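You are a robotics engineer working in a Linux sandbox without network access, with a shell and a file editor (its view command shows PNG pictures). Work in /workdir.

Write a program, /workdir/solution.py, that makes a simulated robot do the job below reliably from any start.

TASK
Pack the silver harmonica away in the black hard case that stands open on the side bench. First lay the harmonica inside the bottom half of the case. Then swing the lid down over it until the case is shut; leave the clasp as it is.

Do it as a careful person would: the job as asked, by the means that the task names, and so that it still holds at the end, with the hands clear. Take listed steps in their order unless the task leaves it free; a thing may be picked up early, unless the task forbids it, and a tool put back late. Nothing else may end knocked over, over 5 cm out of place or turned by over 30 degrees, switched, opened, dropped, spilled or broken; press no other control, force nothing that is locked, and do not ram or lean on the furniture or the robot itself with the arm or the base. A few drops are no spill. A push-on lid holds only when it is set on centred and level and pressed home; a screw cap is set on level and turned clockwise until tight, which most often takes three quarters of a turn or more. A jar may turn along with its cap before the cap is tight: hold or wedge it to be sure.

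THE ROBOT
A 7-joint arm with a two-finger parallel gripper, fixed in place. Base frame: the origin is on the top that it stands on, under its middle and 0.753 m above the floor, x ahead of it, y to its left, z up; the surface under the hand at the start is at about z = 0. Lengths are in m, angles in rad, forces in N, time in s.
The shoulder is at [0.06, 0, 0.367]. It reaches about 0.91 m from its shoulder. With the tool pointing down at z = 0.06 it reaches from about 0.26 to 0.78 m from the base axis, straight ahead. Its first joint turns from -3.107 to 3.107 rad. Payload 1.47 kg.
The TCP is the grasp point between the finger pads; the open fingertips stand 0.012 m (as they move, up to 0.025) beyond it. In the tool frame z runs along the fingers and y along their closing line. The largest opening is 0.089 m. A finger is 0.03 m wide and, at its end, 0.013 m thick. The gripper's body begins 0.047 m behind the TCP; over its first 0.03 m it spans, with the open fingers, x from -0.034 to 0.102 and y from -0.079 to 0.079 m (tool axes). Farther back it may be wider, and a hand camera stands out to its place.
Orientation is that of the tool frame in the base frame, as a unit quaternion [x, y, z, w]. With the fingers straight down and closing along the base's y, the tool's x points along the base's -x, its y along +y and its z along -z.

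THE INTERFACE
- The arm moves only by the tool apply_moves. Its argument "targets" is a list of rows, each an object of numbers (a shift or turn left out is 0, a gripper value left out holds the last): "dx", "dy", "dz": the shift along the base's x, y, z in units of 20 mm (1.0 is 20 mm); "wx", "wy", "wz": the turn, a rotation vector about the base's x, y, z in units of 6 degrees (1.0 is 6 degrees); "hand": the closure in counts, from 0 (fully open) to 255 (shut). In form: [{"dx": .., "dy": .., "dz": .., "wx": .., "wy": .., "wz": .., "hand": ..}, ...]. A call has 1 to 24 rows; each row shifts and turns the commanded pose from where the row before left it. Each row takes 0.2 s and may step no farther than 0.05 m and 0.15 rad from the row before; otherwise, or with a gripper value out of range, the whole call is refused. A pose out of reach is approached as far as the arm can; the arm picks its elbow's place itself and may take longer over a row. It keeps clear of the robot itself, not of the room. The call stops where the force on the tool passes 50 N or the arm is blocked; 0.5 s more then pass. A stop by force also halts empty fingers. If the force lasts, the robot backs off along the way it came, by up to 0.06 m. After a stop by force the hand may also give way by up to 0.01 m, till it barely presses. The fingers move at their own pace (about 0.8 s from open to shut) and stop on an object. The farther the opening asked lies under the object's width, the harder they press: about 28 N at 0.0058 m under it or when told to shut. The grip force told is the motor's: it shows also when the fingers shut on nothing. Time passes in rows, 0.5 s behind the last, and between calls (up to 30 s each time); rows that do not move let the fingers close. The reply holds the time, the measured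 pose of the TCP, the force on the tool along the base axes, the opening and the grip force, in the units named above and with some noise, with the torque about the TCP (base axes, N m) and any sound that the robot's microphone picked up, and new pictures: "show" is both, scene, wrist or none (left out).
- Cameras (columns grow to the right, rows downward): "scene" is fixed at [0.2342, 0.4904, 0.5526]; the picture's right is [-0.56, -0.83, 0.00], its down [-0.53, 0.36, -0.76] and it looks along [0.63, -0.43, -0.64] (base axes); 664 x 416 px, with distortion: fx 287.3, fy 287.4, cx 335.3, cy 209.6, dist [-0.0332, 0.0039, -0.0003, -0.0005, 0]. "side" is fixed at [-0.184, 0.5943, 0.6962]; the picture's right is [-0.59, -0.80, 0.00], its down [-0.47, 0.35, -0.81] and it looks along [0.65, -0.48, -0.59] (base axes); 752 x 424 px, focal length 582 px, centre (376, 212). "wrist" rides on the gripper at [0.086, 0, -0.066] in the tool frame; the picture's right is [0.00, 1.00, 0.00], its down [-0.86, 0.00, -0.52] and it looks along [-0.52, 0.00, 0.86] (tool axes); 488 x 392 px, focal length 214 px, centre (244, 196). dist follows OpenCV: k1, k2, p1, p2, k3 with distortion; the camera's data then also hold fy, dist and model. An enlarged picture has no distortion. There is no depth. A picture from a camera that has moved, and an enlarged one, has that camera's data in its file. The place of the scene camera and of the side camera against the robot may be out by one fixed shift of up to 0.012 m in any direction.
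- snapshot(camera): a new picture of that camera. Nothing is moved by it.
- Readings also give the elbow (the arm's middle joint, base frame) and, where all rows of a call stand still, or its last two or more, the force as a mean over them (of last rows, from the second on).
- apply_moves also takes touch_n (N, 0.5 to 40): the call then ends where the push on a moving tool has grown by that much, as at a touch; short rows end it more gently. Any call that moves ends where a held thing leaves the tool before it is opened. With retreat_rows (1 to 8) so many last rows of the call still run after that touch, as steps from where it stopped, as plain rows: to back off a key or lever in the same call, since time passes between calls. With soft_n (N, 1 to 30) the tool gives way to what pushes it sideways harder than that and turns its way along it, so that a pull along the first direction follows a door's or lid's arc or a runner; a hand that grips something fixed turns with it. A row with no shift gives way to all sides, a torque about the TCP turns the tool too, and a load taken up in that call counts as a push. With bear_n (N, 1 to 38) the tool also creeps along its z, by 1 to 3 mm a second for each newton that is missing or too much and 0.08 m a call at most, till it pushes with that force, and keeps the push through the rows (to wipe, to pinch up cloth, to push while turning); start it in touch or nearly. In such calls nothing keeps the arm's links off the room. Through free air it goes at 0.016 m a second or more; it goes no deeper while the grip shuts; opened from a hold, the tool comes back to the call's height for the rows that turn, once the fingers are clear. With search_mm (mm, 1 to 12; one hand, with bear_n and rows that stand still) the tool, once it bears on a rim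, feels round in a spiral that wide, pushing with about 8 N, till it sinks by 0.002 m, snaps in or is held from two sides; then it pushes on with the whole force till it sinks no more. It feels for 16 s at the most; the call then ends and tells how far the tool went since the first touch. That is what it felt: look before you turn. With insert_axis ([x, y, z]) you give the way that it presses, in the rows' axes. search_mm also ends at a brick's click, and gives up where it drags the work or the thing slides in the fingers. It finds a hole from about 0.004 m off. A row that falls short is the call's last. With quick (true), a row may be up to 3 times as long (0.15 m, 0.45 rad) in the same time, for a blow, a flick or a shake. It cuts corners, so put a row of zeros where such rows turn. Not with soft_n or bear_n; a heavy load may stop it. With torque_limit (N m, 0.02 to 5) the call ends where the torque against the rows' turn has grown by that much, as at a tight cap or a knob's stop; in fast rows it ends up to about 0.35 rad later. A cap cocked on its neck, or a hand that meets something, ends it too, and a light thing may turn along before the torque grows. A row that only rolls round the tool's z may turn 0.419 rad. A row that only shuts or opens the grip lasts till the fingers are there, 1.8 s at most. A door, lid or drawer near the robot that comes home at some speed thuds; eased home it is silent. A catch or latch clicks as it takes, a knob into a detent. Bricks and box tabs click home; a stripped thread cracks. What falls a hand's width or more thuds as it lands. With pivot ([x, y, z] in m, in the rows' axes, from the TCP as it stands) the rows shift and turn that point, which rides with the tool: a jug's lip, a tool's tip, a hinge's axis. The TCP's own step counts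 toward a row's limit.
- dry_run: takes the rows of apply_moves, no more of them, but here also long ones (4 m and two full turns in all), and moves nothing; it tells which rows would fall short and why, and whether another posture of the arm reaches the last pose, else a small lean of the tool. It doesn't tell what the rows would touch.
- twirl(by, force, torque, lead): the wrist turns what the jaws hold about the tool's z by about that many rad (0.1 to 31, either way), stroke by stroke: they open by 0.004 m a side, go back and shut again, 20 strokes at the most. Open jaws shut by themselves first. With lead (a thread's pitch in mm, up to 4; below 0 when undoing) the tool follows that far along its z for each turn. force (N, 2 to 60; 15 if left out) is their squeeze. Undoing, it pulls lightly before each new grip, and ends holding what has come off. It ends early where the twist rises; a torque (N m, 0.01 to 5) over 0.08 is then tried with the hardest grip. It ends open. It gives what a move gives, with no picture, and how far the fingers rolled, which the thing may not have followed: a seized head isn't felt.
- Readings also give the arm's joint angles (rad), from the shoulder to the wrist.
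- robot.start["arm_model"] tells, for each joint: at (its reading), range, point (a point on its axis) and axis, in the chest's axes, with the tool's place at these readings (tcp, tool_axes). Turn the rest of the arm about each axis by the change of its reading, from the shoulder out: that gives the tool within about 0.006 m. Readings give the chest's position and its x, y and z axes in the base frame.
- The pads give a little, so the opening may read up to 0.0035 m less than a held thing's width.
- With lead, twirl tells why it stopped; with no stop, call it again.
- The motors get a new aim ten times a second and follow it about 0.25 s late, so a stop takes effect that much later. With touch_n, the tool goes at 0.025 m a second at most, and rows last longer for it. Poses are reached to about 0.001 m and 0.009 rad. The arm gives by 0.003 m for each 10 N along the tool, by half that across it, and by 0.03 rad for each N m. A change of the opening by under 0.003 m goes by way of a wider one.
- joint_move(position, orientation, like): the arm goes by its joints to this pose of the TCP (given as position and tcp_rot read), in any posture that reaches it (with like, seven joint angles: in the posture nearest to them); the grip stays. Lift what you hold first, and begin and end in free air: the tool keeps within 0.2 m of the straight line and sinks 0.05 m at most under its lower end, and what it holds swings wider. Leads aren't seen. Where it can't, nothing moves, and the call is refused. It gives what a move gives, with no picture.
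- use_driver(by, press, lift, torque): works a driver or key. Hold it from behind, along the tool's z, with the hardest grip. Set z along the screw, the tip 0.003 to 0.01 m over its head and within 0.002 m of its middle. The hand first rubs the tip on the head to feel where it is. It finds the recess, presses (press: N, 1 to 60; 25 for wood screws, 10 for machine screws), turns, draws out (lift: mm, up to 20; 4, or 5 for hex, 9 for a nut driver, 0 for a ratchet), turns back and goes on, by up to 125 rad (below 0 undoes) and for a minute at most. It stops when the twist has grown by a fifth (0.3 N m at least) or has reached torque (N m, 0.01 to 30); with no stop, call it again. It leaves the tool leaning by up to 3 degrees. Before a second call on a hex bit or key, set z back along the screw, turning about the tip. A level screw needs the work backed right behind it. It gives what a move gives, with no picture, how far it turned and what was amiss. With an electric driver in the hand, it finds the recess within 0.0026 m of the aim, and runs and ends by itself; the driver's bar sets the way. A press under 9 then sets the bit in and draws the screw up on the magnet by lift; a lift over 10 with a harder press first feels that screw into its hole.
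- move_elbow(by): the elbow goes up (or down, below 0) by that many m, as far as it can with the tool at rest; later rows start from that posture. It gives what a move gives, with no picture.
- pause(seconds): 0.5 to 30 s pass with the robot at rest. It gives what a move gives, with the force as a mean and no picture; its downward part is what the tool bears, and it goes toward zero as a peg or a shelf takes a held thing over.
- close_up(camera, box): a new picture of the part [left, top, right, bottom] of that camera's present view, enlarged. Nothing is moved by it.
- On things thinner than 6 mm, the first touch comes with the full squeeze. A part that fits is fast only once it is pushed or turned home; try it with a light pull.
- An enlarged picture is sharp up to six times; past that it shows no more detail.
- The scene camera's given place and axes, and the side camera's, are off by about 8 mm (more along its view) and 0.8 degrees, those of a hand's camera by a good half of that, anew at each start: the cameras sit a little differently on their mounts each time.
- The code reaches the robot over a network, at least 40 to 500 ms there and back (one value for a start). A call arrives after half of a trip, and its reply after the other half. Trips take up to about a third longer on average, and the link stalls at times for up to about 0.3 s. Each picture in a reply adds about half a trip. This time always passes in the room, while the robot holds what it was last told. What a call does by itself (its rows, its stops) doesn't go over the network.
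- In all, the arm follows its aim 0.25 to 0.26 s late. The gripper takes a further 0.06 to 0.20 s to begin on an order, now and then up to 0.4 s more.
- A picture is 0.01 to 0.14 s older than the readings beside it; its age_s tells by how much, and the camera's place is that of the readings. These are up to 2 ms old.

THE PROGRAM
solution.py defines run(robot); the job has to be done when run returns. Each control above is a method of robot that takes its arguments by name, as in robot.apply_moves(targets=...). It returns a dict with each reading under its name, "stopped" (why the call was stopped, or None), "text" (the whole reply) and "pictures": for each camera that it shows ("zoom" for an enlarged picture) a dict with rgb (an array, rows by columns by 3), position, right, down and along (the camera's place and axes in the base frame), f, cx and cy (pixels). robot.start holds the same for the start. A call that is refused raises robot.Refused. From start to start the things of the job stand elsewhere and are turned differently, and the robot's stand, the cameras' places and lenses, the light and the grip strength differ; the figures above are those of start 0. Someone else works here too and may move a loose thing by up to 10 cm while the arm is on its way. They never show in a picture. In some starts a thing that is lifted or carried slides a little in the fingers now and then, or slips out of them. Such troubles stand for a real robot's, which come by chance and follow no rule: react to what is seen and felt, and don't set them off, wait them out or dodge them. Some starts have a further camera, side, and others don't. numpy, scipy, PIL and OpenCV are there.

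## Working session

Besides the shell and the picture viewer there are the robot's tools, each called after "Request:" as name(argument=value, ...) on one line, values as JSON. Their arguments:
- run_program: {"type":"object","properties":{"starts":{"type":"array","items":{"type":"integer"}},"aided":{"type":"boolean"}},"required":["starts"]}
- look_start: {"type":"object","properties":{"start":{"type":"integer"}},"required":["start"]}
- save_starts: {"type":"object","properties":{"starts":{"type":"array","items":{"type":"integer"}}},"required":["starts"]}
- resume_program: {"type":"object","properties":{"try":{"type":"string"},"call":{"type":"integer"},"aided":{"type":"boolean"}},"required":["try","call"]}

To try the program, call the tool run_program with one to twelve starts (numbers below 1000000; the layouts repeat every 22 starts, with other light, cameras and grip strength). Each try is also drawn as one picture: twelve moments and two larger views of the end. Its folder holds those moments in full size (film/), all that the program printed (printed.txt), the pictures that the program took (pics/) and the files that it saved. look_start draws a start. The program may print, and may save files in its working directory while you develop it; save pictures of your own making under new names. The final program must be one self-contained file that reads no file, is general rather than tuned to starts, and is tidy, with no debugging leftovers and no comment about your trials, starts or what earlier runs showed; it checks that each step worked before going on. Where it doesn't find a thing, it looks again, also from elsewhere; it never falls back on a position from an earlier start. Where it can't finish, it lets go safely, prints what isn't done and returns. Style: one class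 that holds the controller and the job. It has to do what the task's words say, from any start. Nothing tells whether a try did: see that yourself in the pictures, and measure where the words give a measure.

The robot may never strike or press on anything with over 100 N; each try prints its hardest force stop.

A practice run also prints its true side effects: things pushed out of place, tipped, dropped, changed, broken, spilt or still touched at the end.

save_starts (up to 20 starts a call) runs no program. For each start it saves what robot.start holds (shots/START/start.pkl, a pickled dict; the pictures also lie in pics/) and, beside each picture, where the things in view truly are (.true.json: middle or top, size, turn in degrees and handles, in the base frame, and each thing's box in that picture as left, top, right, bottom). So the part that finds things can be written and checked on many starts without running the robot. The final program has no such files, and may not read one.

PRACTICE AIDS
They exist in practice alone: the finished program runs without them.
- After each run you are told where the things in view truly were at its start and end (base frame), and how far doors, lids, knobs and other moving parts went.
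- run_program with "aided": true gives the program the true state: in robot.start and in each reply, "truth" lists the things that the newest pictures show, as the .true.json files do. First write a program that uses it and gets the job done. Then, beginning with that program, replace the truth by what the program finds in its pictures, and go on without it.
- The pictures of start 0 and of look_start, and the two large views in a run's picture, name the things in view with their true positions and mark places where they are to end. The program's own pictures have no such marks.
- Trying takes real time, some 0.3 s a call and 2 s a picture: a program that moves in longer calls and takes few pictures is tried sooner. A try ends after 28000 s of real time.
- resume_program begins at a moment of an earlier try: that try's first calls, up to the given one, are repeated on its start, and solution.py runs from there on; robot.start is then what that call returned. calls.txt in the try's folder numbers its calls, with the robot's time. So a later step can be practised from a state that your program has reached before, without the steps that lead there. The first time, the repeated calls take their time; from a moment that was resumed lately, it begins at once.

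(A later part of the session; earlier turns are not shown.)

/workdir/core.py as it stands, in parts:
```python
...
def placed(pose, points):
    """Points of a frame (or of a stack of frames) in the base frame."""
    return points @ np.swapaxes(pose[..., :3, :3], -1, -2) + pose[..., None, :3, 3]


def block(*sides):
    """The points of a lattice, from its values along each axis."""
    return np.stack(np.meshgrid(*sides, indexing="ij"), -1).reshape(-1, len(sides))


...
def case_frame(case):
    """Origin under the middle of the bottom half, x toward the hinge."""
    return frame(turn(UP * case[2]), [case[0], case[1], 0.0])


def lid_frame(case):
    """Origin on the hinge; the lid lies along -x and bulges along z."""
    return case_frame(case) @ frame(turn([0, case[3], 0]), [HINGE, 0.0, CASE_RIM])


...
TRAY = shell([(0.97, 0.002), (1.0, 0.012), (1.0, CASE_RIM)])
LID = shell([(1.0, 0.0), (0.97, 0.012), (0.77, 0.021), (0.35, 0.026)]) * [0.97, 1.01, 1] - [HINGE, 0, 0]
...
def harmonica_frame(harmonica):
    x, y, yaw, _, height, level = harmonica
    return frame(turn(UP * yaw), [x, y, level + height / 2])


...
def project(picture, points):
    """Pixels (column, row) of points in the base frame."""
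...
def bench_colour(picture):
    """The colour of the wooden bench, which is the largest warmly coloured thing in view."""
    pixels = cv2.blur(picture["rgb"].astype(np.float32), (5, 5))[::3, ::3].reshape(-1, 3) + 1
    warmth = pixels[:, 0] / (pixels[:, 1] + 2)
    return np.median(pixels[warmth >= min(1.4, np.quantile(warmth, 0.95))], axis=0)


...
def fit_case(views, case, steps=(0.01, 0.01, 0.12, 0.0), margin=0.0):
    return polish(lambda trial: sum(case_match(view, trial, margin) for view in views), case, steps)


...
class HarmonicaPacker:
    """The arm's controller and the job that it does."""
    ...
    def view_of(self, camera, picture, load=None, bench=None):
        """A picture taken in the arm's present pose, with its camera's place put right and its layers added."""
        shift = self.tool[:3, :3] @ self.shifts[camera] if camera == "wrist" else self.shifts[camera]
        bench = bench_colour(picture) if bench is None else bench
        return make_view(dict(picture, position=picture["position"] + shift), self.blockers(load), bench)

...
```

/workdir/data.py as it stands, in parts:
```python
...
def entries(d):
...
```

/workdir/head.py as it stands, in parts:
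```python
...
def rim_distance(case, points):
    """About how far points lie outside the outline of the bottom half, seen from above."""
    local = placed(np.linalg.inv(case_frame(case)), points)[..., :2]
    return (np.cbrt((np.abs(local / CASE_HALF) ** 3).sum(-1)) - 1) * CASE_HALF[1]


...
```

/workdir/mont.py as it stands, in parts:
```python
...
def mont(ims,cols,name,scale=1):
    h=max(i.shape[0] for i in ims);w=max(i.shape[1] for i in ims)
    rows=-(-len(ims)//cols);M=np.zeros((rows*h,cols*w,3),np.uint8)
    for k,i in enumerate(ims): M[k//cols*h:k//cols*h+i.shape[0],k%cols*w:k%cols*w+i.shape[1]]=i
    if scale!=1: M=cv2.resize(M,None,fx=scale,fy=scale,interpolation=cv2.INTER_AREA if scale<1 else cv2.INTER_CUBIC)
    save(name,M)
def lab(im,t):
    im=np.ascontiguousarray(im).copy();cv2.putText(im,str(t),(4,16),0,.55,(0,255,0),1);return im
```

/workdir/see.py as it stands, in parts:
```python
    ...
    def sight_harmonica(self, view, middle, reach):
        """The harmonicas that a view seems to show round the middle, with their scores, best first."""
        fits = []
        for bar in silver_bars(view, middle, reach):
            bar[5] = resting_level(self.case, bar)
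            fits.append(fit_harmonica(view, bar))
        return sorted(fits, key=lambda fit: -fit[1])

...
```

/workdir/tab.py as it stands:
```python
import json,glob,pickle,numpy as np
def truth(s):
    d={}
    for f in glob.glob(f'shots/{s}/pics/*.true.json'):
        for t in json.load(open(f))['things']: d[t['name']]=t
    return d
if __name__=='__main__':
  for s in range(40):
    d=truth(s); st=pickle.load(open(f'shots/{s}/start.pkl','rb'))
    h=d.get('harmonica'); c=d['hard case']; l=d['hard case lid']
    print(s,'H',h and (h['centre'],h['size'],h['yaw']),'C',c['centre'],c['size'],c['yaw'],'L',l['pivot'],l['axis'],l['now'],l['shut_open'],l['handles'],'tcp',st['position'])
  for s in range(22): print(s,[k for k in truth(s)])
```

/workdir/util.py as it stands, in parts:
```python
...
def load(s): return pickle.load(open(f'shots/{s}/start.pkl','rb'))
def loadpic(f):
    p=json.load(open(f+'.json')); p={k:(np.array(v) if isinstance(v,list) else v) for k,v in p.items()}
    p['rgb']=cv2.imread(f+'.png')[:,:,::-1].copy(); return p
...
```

```bash
cd /workdir && cat arm.py
```

```text
class HarmonicaPacker:
    """The arm's controller and the job that it does."""

    def __init__(self, robot):
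        self.robot = robot
        self.state = robot.start
        self.model = {key: np.array(value) for key, value in robot.start["arm_model"].items()}
        self.chest = np.array(robot.start["chest position"])
        self.shoulder = self.chest + self.model["point"][0]
        self.shifts = {camera: np.zeros(3) for camera in robot.start["pictures"]}
        self.case = None
        self.harmonica = None
        self.bare = self.top = np.zeros(CELLS.shape[:2], bool)
        self.from_edge = self.from_clutter = np.ones(self.bare.shape)

    # ---- The arm's model ----

    def forward(self, joints):
        """Tool poses, joint points and joint axes for a stack of joint angles."""
        axes = np.tile(np.eye(3), (len(joints), 1, 1))
        shift = np.zeros((len(joints), 3))
        points, directions = [], []
        for index, change in enumerate((joints - self.model["at"]).T):
            point = axes @ self.model["point"][index] + shift
            direction = axes @ self.model["axis"][index]
            step = turn(direction * change[:, None])
            axes, shift = step @ axes, np.einsum("nij,nj->ni", step, shift - point) + point
            points.append(point + self.chest)
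            directions.append(direction)
        tool = np.tile(np.eye(4), (len(joints), 1, 1))
        tool[:, :3, :3] = axes @ self.model["tool_axes"].T
        tool[:, :3, 3] = axes @ self.model["tcp"] + shift + self.chest
        return tool, np.stack(points, 1), np.stack(directions, 1)

    def inverse(self, poses, seeds=None, rounds=40):
        """Elbow-up joint angles for a stack of poses, and whether each is reached with room to spare."""
        low, high = self.model["range"].T + [[0.08], [-0.08]]
        low[3] = 0.47
        if seeds is None:
            out = poses[:, :3, 3] - self.shoulder
            joints = np.tile([0.0, 0.3, 0.0, 1.7, 0.0, 1.1, 0.0], (len(poses), 1))
            joints[:, 0] = np.arctan2(out[:, 1], out[:, 0])
            joints[:, 6] = wrap(joints[:, 0] - np.arctan2(poses[:, 1, 0], poses[:, 0, 0]))
        else:
            joints = seeds.copy()
        for count in range(rounds + 1):
            tool, points, directions = self.forward(joints)
            twist = Rotation.from_matrix(poses[:, :3, :3] @ np.swapaxes(tool[:, :3, :3], 1, 2)).as_rotvec()
            error = np.hstack([poses[:, :3, 3] - tool[:, :3, 3], 0.3 * twist])
            if count == rounds:
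                break
            rates = np.concatenate([np.cross(directions, tool[:, None, :3, 3] - points), 0.3 * directions], 2)
            pull = -0.3 * joints * [0, 0, 1, 0, 0.1, 0, 0] * (count < rounds - 2)
            need = error - np.einsum("njk,nj->nk", rates, pull)
            normal = np.swapaxes(rates, 1, 2) @ rates + 1e-4 * np.eye(6)
            step = pull + (rates @ np.linalg.solve(normal, need[..., None]))[..., 0]
            joints += step / np.maximum(1, np.abs(step).max(1, keepdims=True) / 0.4)
            joints[:, :6] = np.clip(joints[:, :6], low[:6], high[:6])
        if seeds is None:
            joints[:, 6] = wrap(joints[:, 6])
        return joints, (np.linalg.norm(error, axis=1) < 0.002) & (np.abs(joints[:, 6]) < high[6])

    def balls(self, joints, opening, load=None):
        """The arm, the hand, the fingers and a load (given in the tool frame) as balls: centres and radii."""
        tool, points, _ = self.forward(joints)
        fingers = [(0, side * (opening / 2 + 0.004), z, 0.015) for side in (-1, 1) for z in (-0.03, -0.01, 0.012)]
        hand = np.vstack([HAND_BALLS, fingers])
        if load is not None:
            along = placed(load, np.outer(np.linspace(-0.04, 0.04, 4), [1, 0, 0]))
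            hand = np.vstack([hand, np.c_[along, np.full(4, 0.018)]])
        share = np.linspace(0, 1, 6)[:, None]
        links = [points[:, None, a] + share * (points[:, None, b] - points[:, None, a]) for a, b in ((1, 3), (3, 5))]
        return np.concatenate(links + [placed(tool, hand[:, :3])], 1), np.r_[np.full(12, 0.065), hand[:, 3]]

    def clearance(self, joints, opening, load=None, lid=True):
        """The least gap between the robot and the lid, its own plate and column, and what lies on the bench."""
        centres, radii = self.balls(joints, opening, load)
        gaps = box_distance(centres, *PLATE) - radii
        column = np.r_[self.shoulder[:2], 0.25]
        gaps[:, 12:] = np.minimum(gaps, box_distance(centres, column, [0.0, 0.0, 0.15]) - radii - 0.075)[:, 12:]
        body = 12 + len(HAND_BALLS)
        gaps[:, :body] = np.minimum(gaps, centres[..., 2] - radii - CASE_RIM)[:, :body]
        if lid and self.case is not None:
            gaps = np.minimum(gaps, lid_distance(self.case, centres) - radii)
        return gaps.min(1)

    def crowding(self, tools, opening, load=None):
        """A cost for the hand, the fingertips or the load coming near the case's wall or the things on the bench."""
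        balls = [HAND_BALLS, block((-0.012, 0.012), (-opening / 2 - 0.004, opening / 2 + 0.004), [0.02], [0.004])]
        if load is not None:
            balls.append(np.c_[placed(load, CORNERS), np.zeros(len(CORNERS))])
        balls = np.vstack(balls)
        centres = placed(tools, balls[:, :3])
        gaps = np.maximum(on_map(self.from_clutter, centres), centres[..., 2] - CLUTTER)
        if self.case is not None:
            wall = np.abs(rim_distance(self.case, centres) + 0.002) - 0.004
            gaps = np.minimum(gaps, np.maximum(wall, centres[..., 2] - CASE_RIM))
        return 200 * np.maximum(0.005 - (gaps - balls[:, 3]).min(1), 0)

    def trace(self, paths, seeds, opening, load=None, lid=True):
        """Follow a stack of paths in the model.

        Gives the least gap on each (-1 if out of reach), how awkward it is, and the first and last joint angles.
        """
        paths = np.asarray(paths)
        if seeds is not None:
            seeds = np.broadcast_to(seeds, (len(paths), 7))
        joints, reached = self.inverse(paths[:, 0], seeds)
        first = joints.copy()
        gaps = np.where(reached, self.clearance(joints, opening, load, lid), -1.0)
        strain = self.strain(joints)
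        crowding = self.crowding(paths.reshape(-1, 4, 4), opening, load).reshape(len(paths), -1).max(1)
        for index in range(1, paths.shape[1]):
            alive = np.flatnonzero(gaps > 0)
            if len(alive):
                joints[alive], reached = self.inverse(paths[alive, index], joints[alive], rounds=7)
                here = self.clearance(joints[alive], opening, load, lid)
                gaps[alive] = np.minimum(gaps[alive], np.where(reached, here, -1.0))
                strain = np.maximum(strain, self.strain(joints))
        return gaps, strain + crowding, first, joints

    @staticmethod
    def strain(joints):
        """A cost for postures with the elbow aside, the arm folded or stretched, or the wrist wound up."""
        _, back, aside, bend, twist, _, roll = joints.T
        return (2 * np.abs(aside) + 0.3 * np.abs(twist) + 0.05 * np.abs(roll) + 2 * np.maximum(np.abs(roll) - 2.8, 0)
                + 3 * np.maximum(bend - 2.8, 0) + 2 * np.maximum(0.9 - bend, 0) + np.maximum(-0.5 - back, 0))

    @staticmethod
    def tightness(gaps, wanted=0.025):
        return 100 * np.maximum(wanted - gaps, 0)

    def ranked(self, gaps, costs, wanted=0.025, least=0.008):
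        """Indices of the usable choices, best first; a gap under the wanted one costs extra."""
        return [index for index in np.argsort(costs + self.tightness(gaps, wanted)) if gaps[index] >= least]

    # ---- Moving ----

    @property
    def tool(self):
        return frame(Rotation.from_quat(self.state["tcp_rot"]).as_matrix(), self.state["position"])

    @property
    def joints(self):
        return np.array(self.state["joint angles"])

    def rows(self, poses, stride=None):
        """Rows that lead through the poses, cut into steps no longer than stride if that is given."""
        rows, last = [], self.tool
        for pose in poses:
            shift = pose[:3, 3] - last[:3, 3]
            twist = Rotation.from_matrix(pose[:3, :3] @ last[:3, :3].T).as_rotvec()
            steps = 1 if stride is None else int(max(np.linalg.norm(shift) / stride, np.linalg.norm(twist) / 0.12)) + 1
            values = np.r_[shift / 0.02, np.degrees(twist) / 6] / steps
            rows += [dict(zip(("dx", "dy", "dz", "wx", "wy", "wz"), values.tolist()))] * steps
            last = pose
        return rows

    def move(self, poses, stride=0.03, **options):
        """Go through the poses and come to rest; False if the arm stopped or fell short."""
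        rows = self.rows(poses, stride) + [{"dz": 0.0}] * 2
        for first in range(0, len(rows), 24):
            self.state = self.robot.apply_moves(targets=rows[first:first + 24], **options)
            if self.state["stopped"]:
                return False
        return np.linalg.norm(self.tool[:3, 3] - poses[-1][:3, 3]) < 0.008

    def can_follow(self, poses):
        return "fall short:" not in self.robot.dry_run(targets=self.rows(poses))["text"]

    def set_opening(self, opening):
        counts = float(np.clip(255 * (1 - opening / MAX_OPENING), 0, 255))
        self.state = self.robot.apply_moves(targets=[{"hand": counts}] * 3)

    def rise(self, height):
        """Take the hand up to this height by a way that keeps clear of the lid."""
        tool = self.tool
        if tool[2, 3] >= height - 0.01:
            return
        outward = (tool[:3, 3] - self.shoulder) * [1, 1, 0]
        ways = [0 * UP, -0.2 * outward, 0.4 * outward, -0.15 * tool[:3, 2] * [1, 1, 0]]
        paths = [glide(tool, shifted(tool, way + UP * (height - tool[2, 3])), 8) for way in ways]
        gaps = self.trace(paths, self.joints, self.state["grip_width"])[0]
        best = np.argmax(np.minimum(gaps, 0.02) - 0.001 * np.arange(len(ways)))
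        self.move(paths[best][-1:])

    def travel(self, pose, joints):
        """Go to a pose in the given posture, by way of a height that clears the lid; False if refused."""
        self.rise(0.27)
        try:
            self.state = self.robot.joint_move(
                position=pose[:3, 3].tolist(), orientation=Rotation.from_matrix(pose[:3, :3]).as_quat().tolist(),
                like=joints.tolist())
        except self.robot.Refused:
            return False
        return not self.state["stopped"] and self.move([pose])

    # ---- Planning ----

    def plan_views(self, target, distance):
        """Poses and postures, best first, from which the hand's camera sees the target past the lid."""
        azimuth = np.arctan2(*(target - self.shoulder)[1::-1])
        poses, costs = [], []
        for swing, pitch in itertools.product(np.radians(range(-150, 151, 30)), np.radians(range(-10, 61, 10))):
            axes = hand_axes(azimuth + swing, pitch)
            sight = axes @ CAMERA_AIM
            back = max(distance, (0.26 + (axes @ CAMERA)[2] - target[2]) / -sight[2])
            eye = target - back * sight
            hidden = 0.0
            if self.case is not None:
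                hidden = max(0.0, 0.075 - lid_distance(self.case, np.linspace(target, eye, 20)).min())
            poses.append(frame(axes, eye - axes @ CAMERA))
            costs.append(0.15 * abs(swing) + 0.3 * abs(pitch) + 2 * np.arccos(-sight[2]) ** 2 + 20 * hidden)
        gaps, strain, joints, _ = self.trace(np.array(poses)[:, None], None, MAX_OPENING)
        return [(poses[index], joints[index]) for index in self.ranked(gaps, costs + strain, 0.05, 0.03)]

    def grasp_pose(self, harmonica, flip, pitch, offset, skew):
        """The hand across the harmonica, offset along it, with the fingertips just over what it rests on."""
        x, y, yaw, _, _, level = harmonica
        axes = hand_axes(yaw + flip + skew, pitch)
        origin = np.array([x, y, 0.0]) + offset * heading(yaw + flip) - 0.018 * axes[:, 2]
        origin[2] = level + 0.003 + FINGERTIP * np.cos(pitch) + 0.015 * abs(np.sin(pitch))
        return frame(axes, origin)

    def load_pose(self, harmonica, grasp, flip, offset, skew):
        """The harmonica in the tool frame, once the closing fingers have squared it up."""
        body = harmonica_frame(harmonica)
        yaw = harmonica[2] + flip
        middle = body[:3, 3] + offset * (heading(yaw) - heading(yaw + skew))
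        return np.linalg.inv(grasp) @ frame(turn(UP * (yaw + skew)), middle)

    @staticmethod
    def grasp_opening(harmonica, skew):
        return min(MAX_OPENING, (harmonica[3] + 0.03 * abs(np.sin(skew))) / np.cos(skew) + 0.024)

    def plan_grasps(self, harmonica):
        """Grasps, best first, that the arm reaches from above and that let it lay the harmonica in the case."""
        body = (0, -0.012, 0.012, -0.024, 0.024, -0.034, 0.034)
        tiers = [(body, (-skew, skew) if skew else (0,)) for skew in (0, 20, 35, 50)]
        for offsets, skews in tiers + [((-0.042, -0.05), (0, -20, 20)), ((-0.042, -0.05), (-35, 35, -50, 50))]:
            choices = list(itertools.product((0.0, np.pi), np.radians(range(-20, 56, 5)), offsets, np.radians(skews)))
            grasps = [self.grasp_pose(harmonica, *choice) for choice in choices]
            paths = [glide(shifted(grasp, UP * (0.31 - grasp[2, 3])), grasp, 8) for grasp in grasps]
            gaps, strain, first, _ = self.trace(paths, None, self.grasp_opening(harmonica, choices[-1][3]))
            costs = strain + [2 * abs(pitch) + 30 * abs(offset) for _, pitch, offset, _ in choices]
            totals, laying = {}, {}
            for index in self.ranked(gaps, costs):
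                flip, pitch, offset, skew = choices[index]
                if abs(offset) > END_GRIP:
                    totals[index] = costs[index]
                elif (flip, pitch) not in laying and len(laying) < 10:
                    load = self.load_pose(harmonica, grasps[index], flip, offset, skew)
                    laying[flip, pitch] = self.plan_places(load, harmonica[4])
                    if laying[flip, pitch]:
                        totals[index] = costs[index] + self.tightness(gaps[index]) + laying[flip, pitch][0][1]
            for index in sorted(totals, key=totals.get):
                yield choices[index], paths[index][0], first[index]

    def plan_places(self, load, height):
        """Tool poses and their costs, best first, that lay the load down near the middle of the case."""
        poses, costs = [], []
        for yaw, (back, aside), roll in itertools.product(
                np.radians(range(0, 360, 15)), ((0, 0), (0.01, 0), (0.02, 0), (0.008, 0.01), (0.008, -0.01)),
                (0, -0.17, 0.17)):
            middle = [-back, aside, CASE_FLOOR + height / 2 + 0.018 * abs(roll)]
            spot = case_frame(self.case) @ frame(turn(UP * yaw) @ turn([roll, 0, 0]), middle)
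            room = room_in_case(self.case, spot)
            if room > 0.008:
                poses.append(spot @ np.linalg.inv(load))
                costs.append(10 * np.hypot(back, aside) + 60 * max(0.018 - room, 0) + 4 * abs(roll))
        gaps, strain, _, _ = self.trace([[pose, shifted(pose, 0.05 * UP)] for pose in poses], None, 0.045)
        costs += strain
        return [(poses[index], costs[index] + self.tightness(gaps[index])) for index in self.ranked(gaps, costs)]

    def hazard(self, track):
        """A cost for carrying along a track from which a slip would land on other things or off the bench."""
        risk = (np.clip(1 - on_map(self.from_clutter, track) / 0.05, 0, 1)
                + 4 * np.clip(1 - on_map(self.from_edge, track) / 0.07, 0, 1) ** 2)
        return 15 * risk[1:] @ np.linalg.norm(np.diff(track[:, :2], axis=0), axis=1)

    def plan_carries(self, start, joints, load, places):
        """Paths, best first, that take the load to one of the places, low over the bench and round the lid."""
        detours = [[]] + [[(ahead, side * aside) for ahead, aside in corners] for side in (-1, 1) for corners in (
            [(-0.03, 0.15)], [(0.05, 0.2)], [(0.17, 0.19), (0.02, 0.17)], [(0.2, 0.23), (0.0, 0.21)])]
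        share = np.linspace(0, 1, 17)
        middle = (start @ load)[:3, 3]
        near = lid_distance(self.case, middle + np.array([[0, 0, 0.08], [0.001, 0, 0.08], [0, 0.001, 0.08]]))
        away = np.r_[near[1:] - near[0], 0] / 0.001 * np.clip(0.1 - near[0], 0, 0.03)
        paths, costs = [], []
        for (place, cost), detour, lift in itertools.product(places, detours, (0.055, 0.12, 0.21)):
            corners = placed(case_frame(self.case), np.array([(*corner, 0) for corner in detour]).reshape(-1, 3))
            corners = np.vstack([start[:3, 3] + away, corners, place[:3, 3]])[:, :2]
            run = np.r_[0, np.cumsum(np.linalg.norm(np.diff(corners, axis=0), axis=1) + 1e-6)]
            track = np.c_[np.interp(share * run[-1], run, corners[:, 0]), np.interp(share * run[-1], run, corners[:, 1])]
            level = max(start[2, 3] - middle[2] + HARMONICA[2] / 2 + lift, place[2, 3] + 0.04)
            spin = Rotation.from_matrix(place[:3, :3] @ start[:3, :3].T).as_rotvec()[2]
            for whole, order in itertools.product((spin, spin - np.copysign(2 * np.pi, spin)), (0, 1, 2)):
                turns = np.vstack([[start], glide(start, place, 48, whole)])
                progress = (np.minimum(1.6 * share, 1), share, np.maximum(1.6 * share - 0.6, 0))[order]
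                across = turns[np.round(48 * progress).astype(int)]
                across[:, :2, 3], across[:, 2, 3] = track, level
                path = np.vstack([glide(start, across[0], 3)[:-1], across, glide(across[-1], place, 3)])
                paths.append(path)
                costs.append(cost + 8 * lift + 2 * run[-1] + 0.15 * abs(whole) + self.hazard((across @ load)[:, :3, 3]))
        order = np.argsort(costs)
        for first in range(0, len(order), 400):
            batch = order[first:first + 400]
            gaps, strain, _, _ = self.trace(np.array(paths)[batch, :-1], joints, HARMONICA[1], load)
            totals = np.array(costs)[batch] + strain
            yield from (paths[batch[index]] for index in self.ranked(gaps, totals)[:6])

    def plan_swings(self):
        """Paths and first postures, best first, on which the shut fingertips push the lid down from behind."""
        opened = self.case[3]
        base = case_frame(self.case)
        angles = np.linspace(opened + 0.42, 0.27, 14)
        paths, costs = [], []
        outward = np.arctan2(*(base[:3, 3] - self.shoulder)[1::-1])
        for yaw, lean, aside, radius in itertools.product(
                np.radians(range(0, 360, 30)), np.radians([0, 12, 24, 36]), (0, -0.025, 0.025), (0.14, 0.125)):
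            axes = turn(lean * heading(outward + np.pi / 2)) @ hand_axes(self.case[2] + yaw)
            tips = np.c_[HINGE - radius * np.cos(angles), np.full(14, aside), CASE_RIM + radius * np.sin(angles)]
            path = [frame(axes, tip - FINGERTIP * axes[:, 2]) for tip in placed(base, tips)]
            entry = glide(shifted(path[0], UP * (0.32 - path[0][2, 3])), path[0], 4)
            paths.append(np.vstack([entry, path[1:], [shifted(path[-1], -0.02 * UP)]]))
            costs.append(2 * lean + 20 * abs(aside) + 10 * (0.14 - radius) + 0.1 * abs(np.sin(2 * yaw)))
        paths = np.array(paths)
        entry_gaps, entry_strain, first, behind = self.trace(paths[:, :4], None, 0.0)
        gaps, strain, _, _ = self.trace(paths[:, 4:], behind, 0.0, lid=False)
        costs += np.maximum(entry_strain, strain)
        usable = self.ranked(np.minimum(entry_gaps + 0.008, gaps), costs, least=0.012)
        return [(paths[index], first[index]) for index in usable]
```

```bash
cd /workdir && cat util.py mont.py data.py ev2.py | head -120; ls runs/008_start108/pics | tr '\n' ' '; grep -v "^[0-9]* *pic" runs/008_start108/trace.txt | cut -c1-170 | sed -n 60,125p
```

```text
import json,glob,pickle,numpy as np,cv2
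from tab import truth
def load(s): return pickle.load(open(f'shots/{s}/start.pkl','rb'))
def loadpic(f):
    p=json.load(open(f+'.json')); p={k:(np.array(v) if isinstance(v,list) else v) for k,v in p.items()}
    p['rgb']=cv2.imread(f+'.png')[:,:,::-1].copy(); return p
def proj(p,P):
    q=np.asarray(P,float)-p['position']; z=q@p['along']; z=np.where(z>0.02,z,np.nan)
    x=q@p['right']/z; y=q@p['down']/z
    if p.get('dist') is not None:
        k1,k2,p1,p2,k3=p['dist']; r=x*x+y*y; g=1+k1*r+k2*r*r+k3*r**3
        x,y=x*g+2*p1*x*y+p2*(r+2*x*x),y*g+p1*(r+2*y*y)+2*p2*x*y
    return np.stack([x*p['f']+p['cx'],y*p.get('fy',p['f'])+p['cy']],-1)
def rect(p,c,half,res,z,yaw=0):
    a=np.arange(-half,half,res); U,V=np.meshgrid(a,-a)
    X=c[0]+U*np.cos(yaw)-V*np.sin(yaw);Y=c[1]+U*np.sin(yaw)+V*np.cos(yaw)
    uv=np.nan_to_num(proj(p,np.stack([X,Y,X*0+z],-1)),nan=-9).astype(np.float32)-0.5
    return cv2.remap(p['rgb'],uv[...,0],uv[...,1],cv2.INTER_LINEAR)
def gam(im,g=.6): return ((im/255.)**g*255).astype(np.uint8)
def save(n,im): cv2.imwrite('pics/'+n+'.png',im[:,:,::-1])
import sys
from util import *
def mont(ims,cols,name,scale=1):
    h=max(i.shape[0] for i in ims);w=max(i.shape[1] for i in ims)
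    rows=-(-len(ims)//cols);M=np.zeros((rows*h,cols*w,3),np.uint8)
    for k,i in enumerate(ims): M[k//cols*h:k//cols*h+i.shape[0],k%cols*w:k%cols*w+i.shape[1]]=i
    if scale!=1: M=cv2.resize(M,None,fx=scale,fy=scale,interpolation=cv2.INTER_AREA if scale<1 else cv2.INTER_CUBIC)
    save(name,M)
def lab(im,t):
    im=np.ascontiguousarray(im).copy();cv2.putText(im,str(t),(4,16),0,.55,(0,255,0),1);return im
from mont import *
import os,re
def tcase(T):
    h=lambda a:np.array([np.cos(a),np.sin(a),0])
    c=np.array(T['hard case']['centre']);l=T['hard case lid'];p=np.array(l['pivot']);yaw=np.radians(T['hard case']['yaw']+90)
    m=(p+c+0.0865*h(yaw))/2-.082*h(yaw)
    return np.array([m[0],m[1],yaw,np.radians(l['now'])])
def tharm(T):
    h=T['harmonica'];side=h['tilt']>45
    return np.array([*h['centre'][:2],np.radians(h['yaw']),.021 if side else .028,.028 if side else .021,max(0,h['foot_top_z'][0])])
def entries(d):
    L=pickle.load(open(d+'/log.pkl','rb'))
    F=sorted(glob.glob(d+'/pics/*.png'));F=[f[:-4] for f in F]
    k=3 if os.path.exists(d+'/pics/000_side.png') else 2
    out=[]
    for e in L:
        for c in e['pictures']:
            if e['call']=='start': f=d+'/pics/000_'+c
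            else:
                f=F[k];k+=1
                assert f.endswith(c),(f,c)
            out.append(dict(e,cam=c,file=f,run=d))
    return out
RUNS=sorted(glob.glob('runs/006_*'))+['runs/005_start0','runs/005_start16']
import sys,re
for d in sys.argv[1:]:
    T=open(d+'/trace.txt').read().split('\n');o=[]
    for l in T:
        if 'fit watch' in l or 'fit inspect' in l or 'fit start' in l: o.append(l.split()[1][0]+l.split()[-1][1:4])
        elif 'agree' in l:
            if float(l.split()[1])<.7: o.append('ag'+l.split()[1])
        elif l.startswith('>>'):
            w=l.split()
            if w[1] in('inspect','watch_harmonica','follow_case','swing_lid') and w[2]=='False' or w[1] in('pick','carry') and w[2]=='None' or w[1]=='case_has_moved' and w[2]=='True' or w[1]=='nudge': o.append('['+w[1]+' '+w[2]+']')
            if w[1]=='measure_lid': o.append('lid'+re.search(r'C \[.*?, .*?, .*?, (.*?)\]',l)[1])
        elif 'REFUSED' in l or ' dry' in l: o.append('{'+l[:90]+'}')
        elif 'heard' in l or 'stopped' in l or 'out of' in l:
            x=l[l.rindex(']')+1:].strip()
            if not ('the force on the tool ch' in x and l.split()[1] in('lay_down','swing_lid') and 'heard' not in x): o.append('{'+l.split()[1]+' '+x[:60]+'}')
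    print(d[5:],' '.join(o))
000_scene.json 000_scene.png 000_side.json 000_side.png 000_wrist.json 000_wrist.png 005_wrist.json 005_wrist.png 008_wrist.json 008_wrist.png 009_scene.json 009_scene.png 010_side.json 010_side.png 014_wrist.json 014_wrist.png 015_zoom.json 015_zoom.png 024_wrist.json 024_wrist.png 026_wrist.json 026_wrist.png 041_wrist.json 041_wrist.png 042_zoom.json 042_zoom.png 049_wrist.json 049_wrist.png 052_wrist.json 052_wrist.png 060_scene.json 060_scene.png 061_wrist.json 061_wrist.png 062_side.json 062_side.png 064_scene.json 064_scene.png 065_wrist.json 065_wrist.png 066_side.json 066_side.png 076_wrist.json 076_wrist.png 077_zoom.json 077_zoom.png 081_wrist.json 081_wrist.png 084_wrist.json 084_wrist.png 085_zoom.json 085_zoom.png 089_wrist.json 089_wrist.png 090_zoom.json 090_zoom.png 092_zoom.json 092_zoom.png 095_wrist.json 095_wrist.png 096_zoom.json 096_zoom.png 098_zoom.json 098_zoom.png 101_wrist.json 101_wrist.png 102_zoom.json 102_zoom.png 106_wrist.json 106_wrist.png 107_zoom.json 107_zoom.png 108_zoom.json 108_zoom.png 112_wrist.json 112_wrist.png 116_wrist.json 116_wrist.png 60 inspect joint t127 [0.2609, 0.2988, 0.3345] F [-1.1, -0.4, 0.2] w 0.0457 [0.9, -0.5, 0.0, 2.6, 0.0, 0.9, -0.0]
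61 inspect apply t129 [0.2603, 0.3001, 0.3354] F [-0.6, 1.2, 0.2] w 0.0457 [0.9, -0.5, 0.0, 2.5, 0.0, 0.9, -0.0]
   agree 0.62 [0.2648, 0.3078, 5.3232, 1.5548]
   agree 0.62 [0.2648, 0.3078, 5.3232, 1.5548]
>> follow_case True C [0.2648, 0.3078, 5.3232, 1.5548] H [0.2658, 0.3069, 2.0887, 0.028, 0.021, 0.0]
   fit sight_harmonica ([0.26, 0.3155, 2.4271, 0.028, 0.021, 0.0065], 0.686)
>> sight_harmonica (([0.26, 0.3155, 2.4271, 0.028, 0.021, 0.0065], 0.686), ([0.4238, 0.2131, 1.0279, 0.028, 0.021, 0.0], 0.527), ([0.4798, 0.2506, 0.1804, 0.028, 0.021, 0
   fit inspect ([0.2595, 0.3147, 2.4546, 0.028, 0.021, 0.0065], 0.698)
64 inspect joint t134 [0.2455, 0.3485, 0.3315] F [0.0, -0.2, 0.3] w 0.0457 [1.1, -0.2, -0.0, 2.3, 0.0, 1.1, -0.9]
65 inspect apply t135 [0.2454, 0.3483, 0.3315] F [0.8, -0.1, -0.2] w 0.0457 [1.1, -0.3, 0.0, 2.3, -0.0, 1.1, -0.9]
   agree 0.81 [0.2657, 0.3115, 5.3158, 1.5755]
   agree 0.81 [0.2657, 0.3115, 5.3158, 1.5755]
>> follow_case True C [0.2657, 0.3115, 5.3158, 1.5755] H [0.2658, 0.3069, 2.0887, 0.028, 0.021, 0.0]
>> sight_harmonica (([0.2573, 0.3202, 2.4363, 0.028, 0.021, 0.0065], 0.555), ([0.4742, 0.2527, 0.1903, 0.028, 0.021, 0.0], 0.523), ([0.201, 0.4952, 0.1606, 0.028, 0.021, 
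67 inspect joint t138 [0.321, 0.3898, 0.3183] F [-0.1, -0.4, 0.5] w 0.0457 [1.0, 0.1, 0.0, 1.9, -0.0, 1.3, 0.0]
68 inspect apply t140 [0.3211, 0.3886, 0.3196] F [0.1, 0.2, 0.5] w 0.0457 [1.0, 0.1, 0.0, 1.9, 0.0, 1.3, 0.0]
   agree 0.67 [0.2646, 0.3085, 5.3257, 1.5669]
   agree 0.67 [0.2646, 0.3085, 5.3257, 1.5669]
>> follow_case True C [0.2646, 0.3085, 5.3257, 1.5669] H [0.2658, 0.3069, 2.0887, 0.028, 0.021, 0.0]
   fit sight_harmonica ([0.2561, 0.3163, 2.4489, 0.028, 0.021, 0.0065], 0.660)
>> sight_harmonica (([0.2561, 0.3163, 2.4489, 0.028, 0.021, 0.0065], 0.660), ([0.4212, 0.2106, 1.0799, 0.028, 0.021, 0.0], 0.471), ([0.4457, 0.1295, 2.1925, 0.028, 0.021,
   fit inspect ([0.2582, 0.3156, 2.4361, 0.028, 0.021, 0.0065], 0.647)
>> inspect False C [0.2646, 0.3085, 5.3257, 1.5669] H [0.2658, 0.3069, 2.0887, 0.028, 0.021, 0.0]
71 start joint t146 [0.4068, 0.5224, 0.3949] F [-0.7, 0.3, 0.1] w 0.0457 [1.0, 0.1, 0.0, 2.0, -0.0, 0.3, 0.0]
72 start apply t147 [0.4065, 0.522, 0.3923] F [0.2, -0.3, -0.3] w 0.0457 [1.0, 0.1, 0.0, 2.1, 0.0, 0.3, -0.0]
   fit sight_harmonica ([0.2614, 0.3186, 2.305, 0.028, 0.021, 0.0065], 0.609)
   fit sight_harmonica ([0.5794, 0.1862, 0.6374, 0.028, 0.021, 0.0], 0.843)
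>> sight_harmonica (([0.5794, 0.1862, 0.6374, 0.028, 0.021, 0.0], 0.843), ([0.2614, 0.3186, 2.305, 0.028, 0.021, 0.0065], 0.609), ([0.5506, 0.2294, 1.0397, 0.028, 0.021, 
   fit start ([0.579, 0.1857, 0.6107, 0.028, 0.021, 0.0], 0.483)
   fit start ([0.2587, 0.3171, 2.4118, 0.028, 0.021, 0.0065], 0.628)
76 start joint t154 [0.1941, 0.4577, 0.4948] F [0.0, 0.1, -0.3] w 0.0457 [1.2, -0.5, 0.0, 2.3, 0.0, 0.6, -0.0]
77 start apply t155 [0.1947, 0.4568, 0.494] F [0.4, 0.1, 0.4] w 0.0457 [1.2, -0.5, 0.0, 2.3, 0.0, 0.6, -0.0]
   fit sight_harmonica ([0.5083, 0.2879, 0.5472, 0.028, 0.021, 0.0], 0.640)
   fit sight_harmonica ([0.5914, 0.1946, 0.786, 0.028, 0.021, 0.0], 0.675)
>> sight_harmonica (([0.5914, 0.1946, 0.786, 0.028, 0.021, 0.0], 0.675), ([0.5083, 0.2879, 0.5472, 0.028, 0.021, 0.0], 0.640), ([0.5584, 0.1695, 0.5171, 0.028, 0.021, 0.0
   fit start ([0.5909, 0.1937, 0.779, 0.028, 0.021, 0.0], 0.464)
   fit start ([0.5094, 0.2894, 0.5866, 0.028, 0.021, 0.0], 0.503)
81 start joint t163 [0.4281, 0.3022, 0.4941] F [-0.3, 0.2, -0.6] w 0.0457 [0.7, -0.5, -0.0, 2.3, -0.0, 0.6, 0.0]
82 start apply t165 [0.4302, 0.3021, 0.4937] F [-0.1, 0.4, 0.3] w 0.0457 [0.7, -0.5, -0.0, 2.3, -0.0, 0.6, 0.0]
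   fit sight_harmonica ([0.2921, 0.0668, 1.0066, 0.028, 0.021, 0.0], 0.625)
>> sight_harmonica (([0.2921, 0.0668, 1.0066, 0.028, 0.021, 0.0], 0.625), ([0.7891, 0.0208, 1.8175, 0.028, 0.021, 0.0], 0.589), ([0.5054, 0.2854, 0.495, 0.028, 0.021, 0.0
   fit start ([0.2907, 0.0655, 1.0611, 0.028, 0.021, 0.0], 0.470)
85 start joint t171 [0.2397, 0.2723, 0.4943] F [-0.1, 0.4, 0.1] w 0.0457 [1.0, -1.1, 0.0, 2.6, 0.0, 0.9, -0.0]
86 start apply t172 [0.2416, 0.2725, 0.493] F [-1.0, -0.8, 0.2] w 0.0457 [1.0, -1.1, 0.0, 2.6, 0.0, 0.9, -0.0]
   fit sight_harmonica ([0.2664, 0.3094, 2.4194, 0.028, 0.021, 0.0065], 0.866)
   fit sight_harmonica ([0.5847, 0.197, 0.7874, 0.028, 0.021, 0.0], 0.688)
>> sight_harmonica (([0.2664, 0.3094, 2.4194, 0.028, 0.021, 0.0065], 0.866), ([0.5847, 0.197, 0.7874, 0.028, 0.021, 0.0], 0.688), ([0.5129, 0.29, 0.512, 0.028, 0.021, 0.0
   fit start ([0.2629, 0.3122, 2.4295, 0.028, 0.021, 0.0065], 0.668)
   fit start ([0.5843, 0.1951, 0.7626, 0.028, 0.021, 0.0], 0.453)
90 start joint t180 [0.2509, 0.6488, 0.3451] F [-0.5, 0.1, -0.6] w 0.0457 [1.3, 0.3, 0.0, 1.9, -0.0, 0.2, 0.0]
91 start apply t182 [0.2509, 0.6502, 0.3427] F [-0.3, 0.2, -0.6] w 0.0457 [1.3, 0.3, 0.0, 1.9, -0.0, 0.2, 0.0]
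>> sight_harmonica (([-0.0113, 0.5568, 0.8154, 0.028, 0.021, 0.0], 0.345), ([0.3946, 0.6805, 0.8707, 0.028, 0.021, 0.0], 0.290), ([0.4956, 0.7797, 0.605, 0.028, 0.021, 0.
93 start joint t189 [0.5366, 0.4802, 0.3443] F [-0.2, -0.3, 0.8] w 0.0457 [0.8, 0.3, -0.0, 1.9, 0.0, 0.2, -0.0]
94 start apply t191 [0.5405, 0.4766, 0.3437] F [0.5, 0.3, -0.4] w 0.0457 [0.8, 0.3, -0.0, 1.9, 0.0, 0.2, -0.0]
>> sight_harmonica (([0.8365, 0.6124, 0.0231, 0.028, 0.021, 0.0], 0.503), ([0.8031, 0.6467, 1.5333, 0.028, 0.021, 0.0], 0.466), ([0.8879, 0.2979, 0.9602, 0.028, 0.021, 0.
```

View /workdir/runs/008_start108/pics/077_zoom.png

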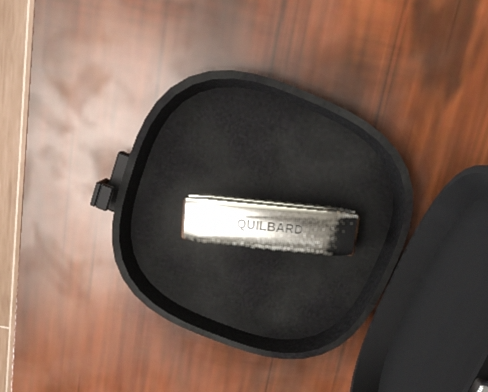

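```bash
cd /workdir && cat > t9.py <<'EOF'
from data import *
import types
G={}
exec(open('core.py').read(),G)
globals().update({k:v for k,v in G.items() if not k.startswith('__')})
START=pickle.load(open('shots/0/start.pkl','rb'))
class Fake:
    def __init__(s,start): s.start=start
def packer(e):
    P=HarmonicaPacker(Fake(START))
    P.state=dict(e['state']);P.case=e['case'];P.harmonica=e['harm']
    if e['shifts']: P.shifts=e['shifts']
    return P
def getview(e,prev=None):
    P=packer(e);p=loadpic(e['file'])
    if e['cam']=='zoom': return P,P.view_of('wrist',p,bench=bench_colour(loadpic(prev['file'])))
    return P,P.view_of(e['cam'],p)
def draw_case(v,c,im,col=(0,255,0),s=1):
    for half in (project(v,placed(case_frame(c),TRAY)),project(v,placed(lid_frame(c),LID))):
        cv2.polylines(im,[np.round((cv2.convexHull(half)+.5)*s).astype(np.int32)],True,col,1)
def draw_h(v,h,im,col=(255,0,255),s=1):
    q=project(v,placed(harmonica_frame(h),block((-.5,.5),(-.5,.5),[.4])*[.102,h[3],h[4]]))
    cv2.polylines(im,[np.round((cv2.convexHull(q)+.5)*s).astype(np.int32)],True,col,1)
EOF
ls runs/008_start108 | tr '\n' ' '; echo; cat runs/008_start108/printed.txt | head; python3 - <<'EOF'
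exec(open('/workdir/t9.py').read())
E=entries('runs/008_start108')
ims=[]
for i,e in enumerate(E):
    if e['file'].endswith(('076_wrist','081_wrist')):
        P,v=getview(e)
        im=cv2.resize(v['rgb'],None,fx=3,fy=3,interpolation=cv2.INTER_CUBIC)
        c,_=fit_case([v],P.case,(0.006,0.006,0.06,0.1));draw_case(v,c,im,s=3)
        u=(project(v,np.array([[c[0],c[1],0.03]]))[0]*3).astype(int)
        b=cv2.resize(((v['black']+1)*127).astype(np.uint8),None,fx=3,fy=3);b=np.dstack([b]*3).copy();draw_case(v,c,b,s=3)
        for a in (im,b): ims.append(a[max(u[1]-230,0):u[1]+230,max(u[0]-260,0):u[0]+260])
        print(c,P.case)
E=entries('runs/008_start107')
for e in E:
    if e['cam']=='zoom': ims.append(lab(loadpic(e['file'])['rgb'],e['file'][-12:]))
mont(ims,4,'m1',.7)
EOF
```

```text
calls.txt film film.png log.pkl pics printed.txt solution.py trace.txt 
Not done: the harmonica is not in the case, and the lid is not shut (the harmonica was not found).
[0.26484855 0.30782444 5.32315316 1.55481967] [0.26492798 0.30779368 5.3207389  1.55042514]
[0.26573628 0.31152566 5.31575181 1.57554938] [0.26484855 0.30782444 5.32315316 1.55481967]
```

View /workdir/pics/m1.png

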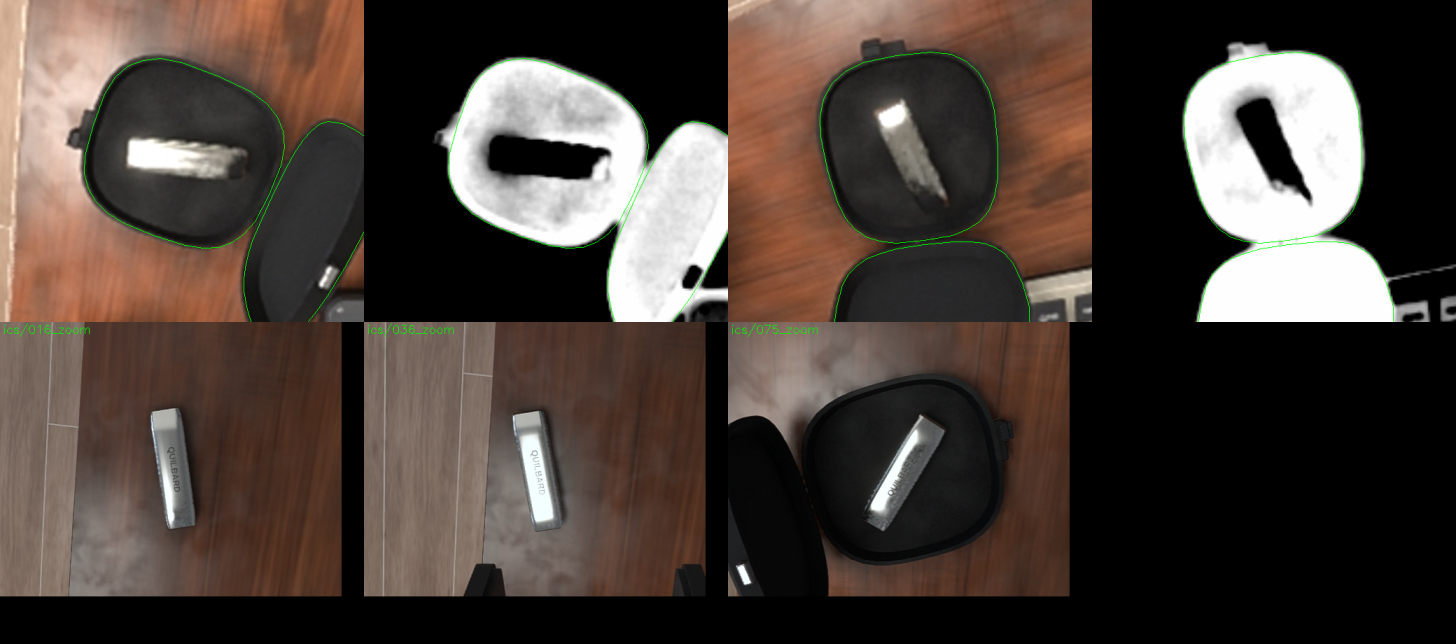

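```bash
cd /workdir && grep "swing_lid" runs/008_start103/trace.txt | cut -c1-250; grep "swing_lid" runs/008_start104/trace.txt | cut -c1-250| tail -5; grep -h -B2 "left the tool" runs/00[5-8]*/trace.txt | cut -c1-110 | grep -v "^--" | awk '{print}' | head -50; tail -22 runs/008_start103/calls.txt | cut -c1-160
```

```text
44 swing_lid apply t91 [0.3952, 0.3477, 0.3339] F [0.0, -0.1, -0.4] w 0.0 [0.9, -0.1, -0.0, 2.2, -0.0, 0.9, 0.0]
45 swing_lid joint t95 [0.5161, 0.2684, 0.2825] F [-0.4, -0.2, -1.1] w 0.0 [0.6, 0.2, -0.0, 1.9, 0.0, 1.0, 1.2]
46 swing_lid apply t96 [0.516, 0.2685, 0.2829] F [0.0, 0.2, -0.3] w 0.0 [0.6, 0.2, -0.0, 1.9, 0.0, 1.0, 1.2]
51 swing_lid apply t104 [0.5163, 0.2688, 0.1742] F [0.5, 0.6, -0.4] w 0.0 [0.5, 0.4, 0.0, 2.0, -0.0, 0.8, 1.2]
52 swing_lid apply t106 [0.5166, 0.2679, 0.1739] F [0.2, -0.1, 0.1] w 0.0 [0.5, 0.4, 0.0, 2.0, -0.0, 0.8, 1.2]
56 swing_lid apply t113 [0.3643, 0.3809, 0.0994] F [-0.6, -0.1, 0.0] w 0.0 [0.8, 0.5, 0.1, 2.2, -0.1, 0.5, 1.6]
57 swing_lid apply t115 [0.3598, 0.383, 0.0814] F [-0.6, 0.1, 0.1] w 0.0 [0.8, 0.5, 0.1, 2.2, -0.1, 0.5, 1.6]
58 swing_lid apply t121 [0.359, 0.3833, 0.0651] F [0.9, 0.0, 1.0] w 0.0 [0.8, 0.5, 0.1, 2.2, -0.1, 0.4, 1.6] heard: thud stopped in row 24: the force on the tool changed by as much as was ask
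59 swing_lid apply t123 [0.3586, 0.3836, 0.1037] F [-1.1, 0.6, 0.3] w 0.0 [0.8, 0.4, 0.1, 2.2, -0.1, 0.5, 1.6]
>> swing_lid True C [0.4016, 0.3528, 5.6475, 1.5874] H [0.4006, 0.3564, 1.6998, 0.028, 0.021, 0.0065]
55 swing_lid apply t104 [0.2519, -0.0578, 0.0978] F [0.3, -0.2, 0.5] w 0.0002 [-0.0, 0.0, -0.2, 2.8, -0.1, 0.7, -1.2]
56 swing_lid apply t106 [0.2485, -0.0623, 0.0802] F [-0.6, -0.2, -0.2] w 0.0002 [-0.0, 0.1, -0.2, 2.8, -0.1, 0.6, -1.2]
57 swing_lid apply t110 [0.2491, -0.0623, 0.0679] F [-0.7, 0.0, 2.1] w 0.0002 [-0.0, 0.2, -0.2, 2.8, -0.1, 0.6, -1.2] stopped in row 19: the force on the tool changed by as much as was ask
58 swing_lid apply t112 [0.2492, -0.0626, 0.1081] F [-0.8, -0.5, 0.4] w 0.0002 [-0.0, -0.0, -0.2, 2.8, -0.1, 0.8, -1.2]
>> swing_lid True C [0.266, -0.0179, 1.0197, 1.5637] H [0.2701, -0.0171, 1.819, 0.028, 0.021, 0.0065]
24   dry every row is in reach
25 start apply t40 [0.5084, 0.5234, 0.0785] F [0.1, 0.3, -1.1] w 0.0282 [0.9, 1.1, 0.0, 1.1, -0.0, 1.0, 0.1] H
27 start apply t44 [0.3626, 0.4265, 0.0809] F [0.2, -0.7, 0.3] w 0.0 [0.9, 0.6, 0.1, 2.0, -0.1, 0.5, -0.0] sto
46   dry every row is in reach
47 start apply t78 [0.4193, 0.4764, 0.0767] F [0.6, -0.7, 0.0] w 0.0282 [0.9, 0.8, 0.0, 1.7, -0.0, 0.7, -0.0] 
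49 start apply t80 [0.3058, 0.4074, 0.0776] F [0.6, 0.0, -0.2] w 0.0001 [1.1, 0.5, -0.1, 2.2, 0.1, 0.4, 0.5] s
38   dry every row is in reach
39 start apply t70 [0.6417, -0.575, 0.0803] F [0.1, -0.1, -1.5] w 0.028 [-0.6, 1.4, -0.2, 0.8, -0.8, 0.5, 1.4]
41 start apply t73 [0.544, -0.4367, 0.08] F [0.2, 0.7, 0.3] w 0.0001 [-0.3, 0.9, -0.4, 1.6, -0.9, 0.6, 2.0] st
61   dry every row is in reach
62 start apply t116 [0.5819, -0.507, 0.0818] F [0.0, 0.9, -0.5] w 0.0281 [-0.7, 1.1, -0.0, 1.1, -0.2, 0.8, -2.
64 start apply t118 [0.5159, -0.4105, 0.0806] F [0.4, 0.2, -0.7] w 0.0 [-0.6, 0.8, -0.1, 1.8, -0.3, 0.5, -2.0]
24 pick apply t53 [0.581, 0.5636, 0.0321] F [-0.4, -0.1, -0.3] w 0.0277 [0.8, 1.4, 0.0, 0.8, 0.3, 0.7, 2.3]
>> pick pose C [0.2688, 0.2172, 3.8379, 1.6547] H [0.5821, 0.5685, 1.4302, 0.028, 0.021, 0.0]
26 carry apply t62 [0.5171, 0.4935, 0.0864] F [0.1, -0.2, 0.2] w 0.0001 [0.6, 1.0, 0.2, 1.3, 0.2, 0.8, 1.5] st
25 pick apply t51 [0.4971, 0.5992, 0.0314] F [0.3, 0.4, -1.0] w 0.028 [0.8, 1.4, 0.0, 0.8, 0.4, 0.9, 1.8]
>> pick pose C [0.2649, 0.3078, 5.3207, 1.5504] H [0.4919, 0.605, 1.9698, 0.028, 0.021, 0.0]
27 carry apply t58 [0.4795, 0.5764, 0.0853] F [0.6, 0.0, -0.4] w 0.0001 [0.8, 1.2, 0.1, 0.9, 0.3, 1.0, 1.5] st
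44 91.4 s apply_moves
45 94.8 s joint_move
46 96.2 s apply_moves
47 96.6 s dry_run
48 96.9 s snapshot
49 97.5 s snapshot
50 98.1 s snapshot
51 104.2 s apply_moves
52 105.5 s apply_moves
53 105.8 s snapshot
54 106.4 s snapshot
55 107.0 s snapshot
56 113.0 s apply_moves
57 114.6 s apply_moves
58 120.7 s apply_moves
59 122.6 s apply_moves
60 125.4 s apply_moves
61 128.2 s joint_move
62 129.7 s apply_moves
63 130.1 s snapshot
64 130.7 s snapshot
65 131.2 s snapshot
```

```bash
cd /workdir && python3 ev2.py runs/007* runs/008* | cut -c1-260; cat > t10.py <<'EOF'
exec(open('/workdir/t9.py').read())
# best score of any bar in an empty tray / on bare bench in wrist views
for d in sorted(glob.glob('runs/00[78]_*')):
    E=entries(d);out=[]
    C=[e['case'] for e in E if e['case'] is not None][-1]
    first=True
    for e in E:
        if e['cam']!='wrist' or e['tag'] not in('find_case','inspect','start'): continue
        P,v=getview(e);P.case=C
        fits=P.sight_harmonica(v,C[:2],0.22)
        tray=[s for h,s in fits if rim_distance(C,np.r_[h[:2],0][None])[0]<0]
        out.append(e['tag'][0]+('%.2f'%max(tray) if tray else '-'))
    print(d[5:],' '.join(out))
EOF
python3 t10.py
```

```text
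007_start100 i.98 w.98 w.97 i.98 lid-0.0346
007_start101 ag0.67 ag0.67 i.98 w.98 w.98 ag0.56 ag0.56 i.96 {swing_lid heard: thud stopped in row 23: the force on the tool changed} lid-0.0524
007_start102 i.98 w.97 w.98 i.94 lid-0.0215
008_start103 i.99 w.98 w.99 i.98 {swing_lid heard: thud stopped in row 24: the force on the tool changed} lid-0.0085
008_start104 i.98 w.98 w.98 ag0.61 ag0.61 i.95 lid-0.0085
008_start105 i.99 w.99 w.99 i.98 lid-0.0073
008_start106 i.99 w.95 w.96 {carry stopped in row 14: the held thing left the tool; the command} [carry None] i.99 w.98 w.98 i.78 lid-0.1074
008_start107 i.98 w.95 w.12 [watch_harmonica False] [pick None] i.77 w.92 w.95 ag0.67 ag0.67 i.97 lid-0.0552
008_start108 i.93 w.96 w.87 {carry stopped in row 9: the held thing left the tool; the commande} [carry None] i.98 w.98 w.98 ag0.62 ag0.62 i.69 ag0.67 ag0.67 i.64 [inspect False] s.48 s.62 s.46 s.50 s.47 s.66 s.45
008_start109 i.99 w.96 w.97 i.99 lid-0.0378
008_start110 i.97 w.96 w.98 ag0.63 ag0.63 i.95 lid-0.0188
008_start111 i.99 w.98 w.00 [watch_harmonica False] [pick None] i.99 w.98 w.98 i.99 ag0.63 ag0.63 ag0.60 ag0.60 lid-0.0227
008_start112 i.99 w.99 w.99 i.97 lid-0.0088
007_start100 s- f- f- i- i0.98
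007_start101 s- f- f- i- i- i0.92
007_start102 s- f- f- i- i0.88
008_start103 s- f- f- i- i0.98
008_start104 s- f- f- i- i0.94
008_start105 s- f- f- i- i0.96
008_start106 s- f- f- i- i- i0.78
008_start107 s- f- f- i- i- i0.95
008_start108 s- f- f- i- i- i0.69 i0.61 i0.66 s0.58 s- s- s0.87 s- s-
008_start109 s- f- f- i- i0.99
008_start110 s- f- f- i- i0.98
008_start111 s- f- f- i- i- i0.98
008_start112 s- f- f- i- i0.98
```

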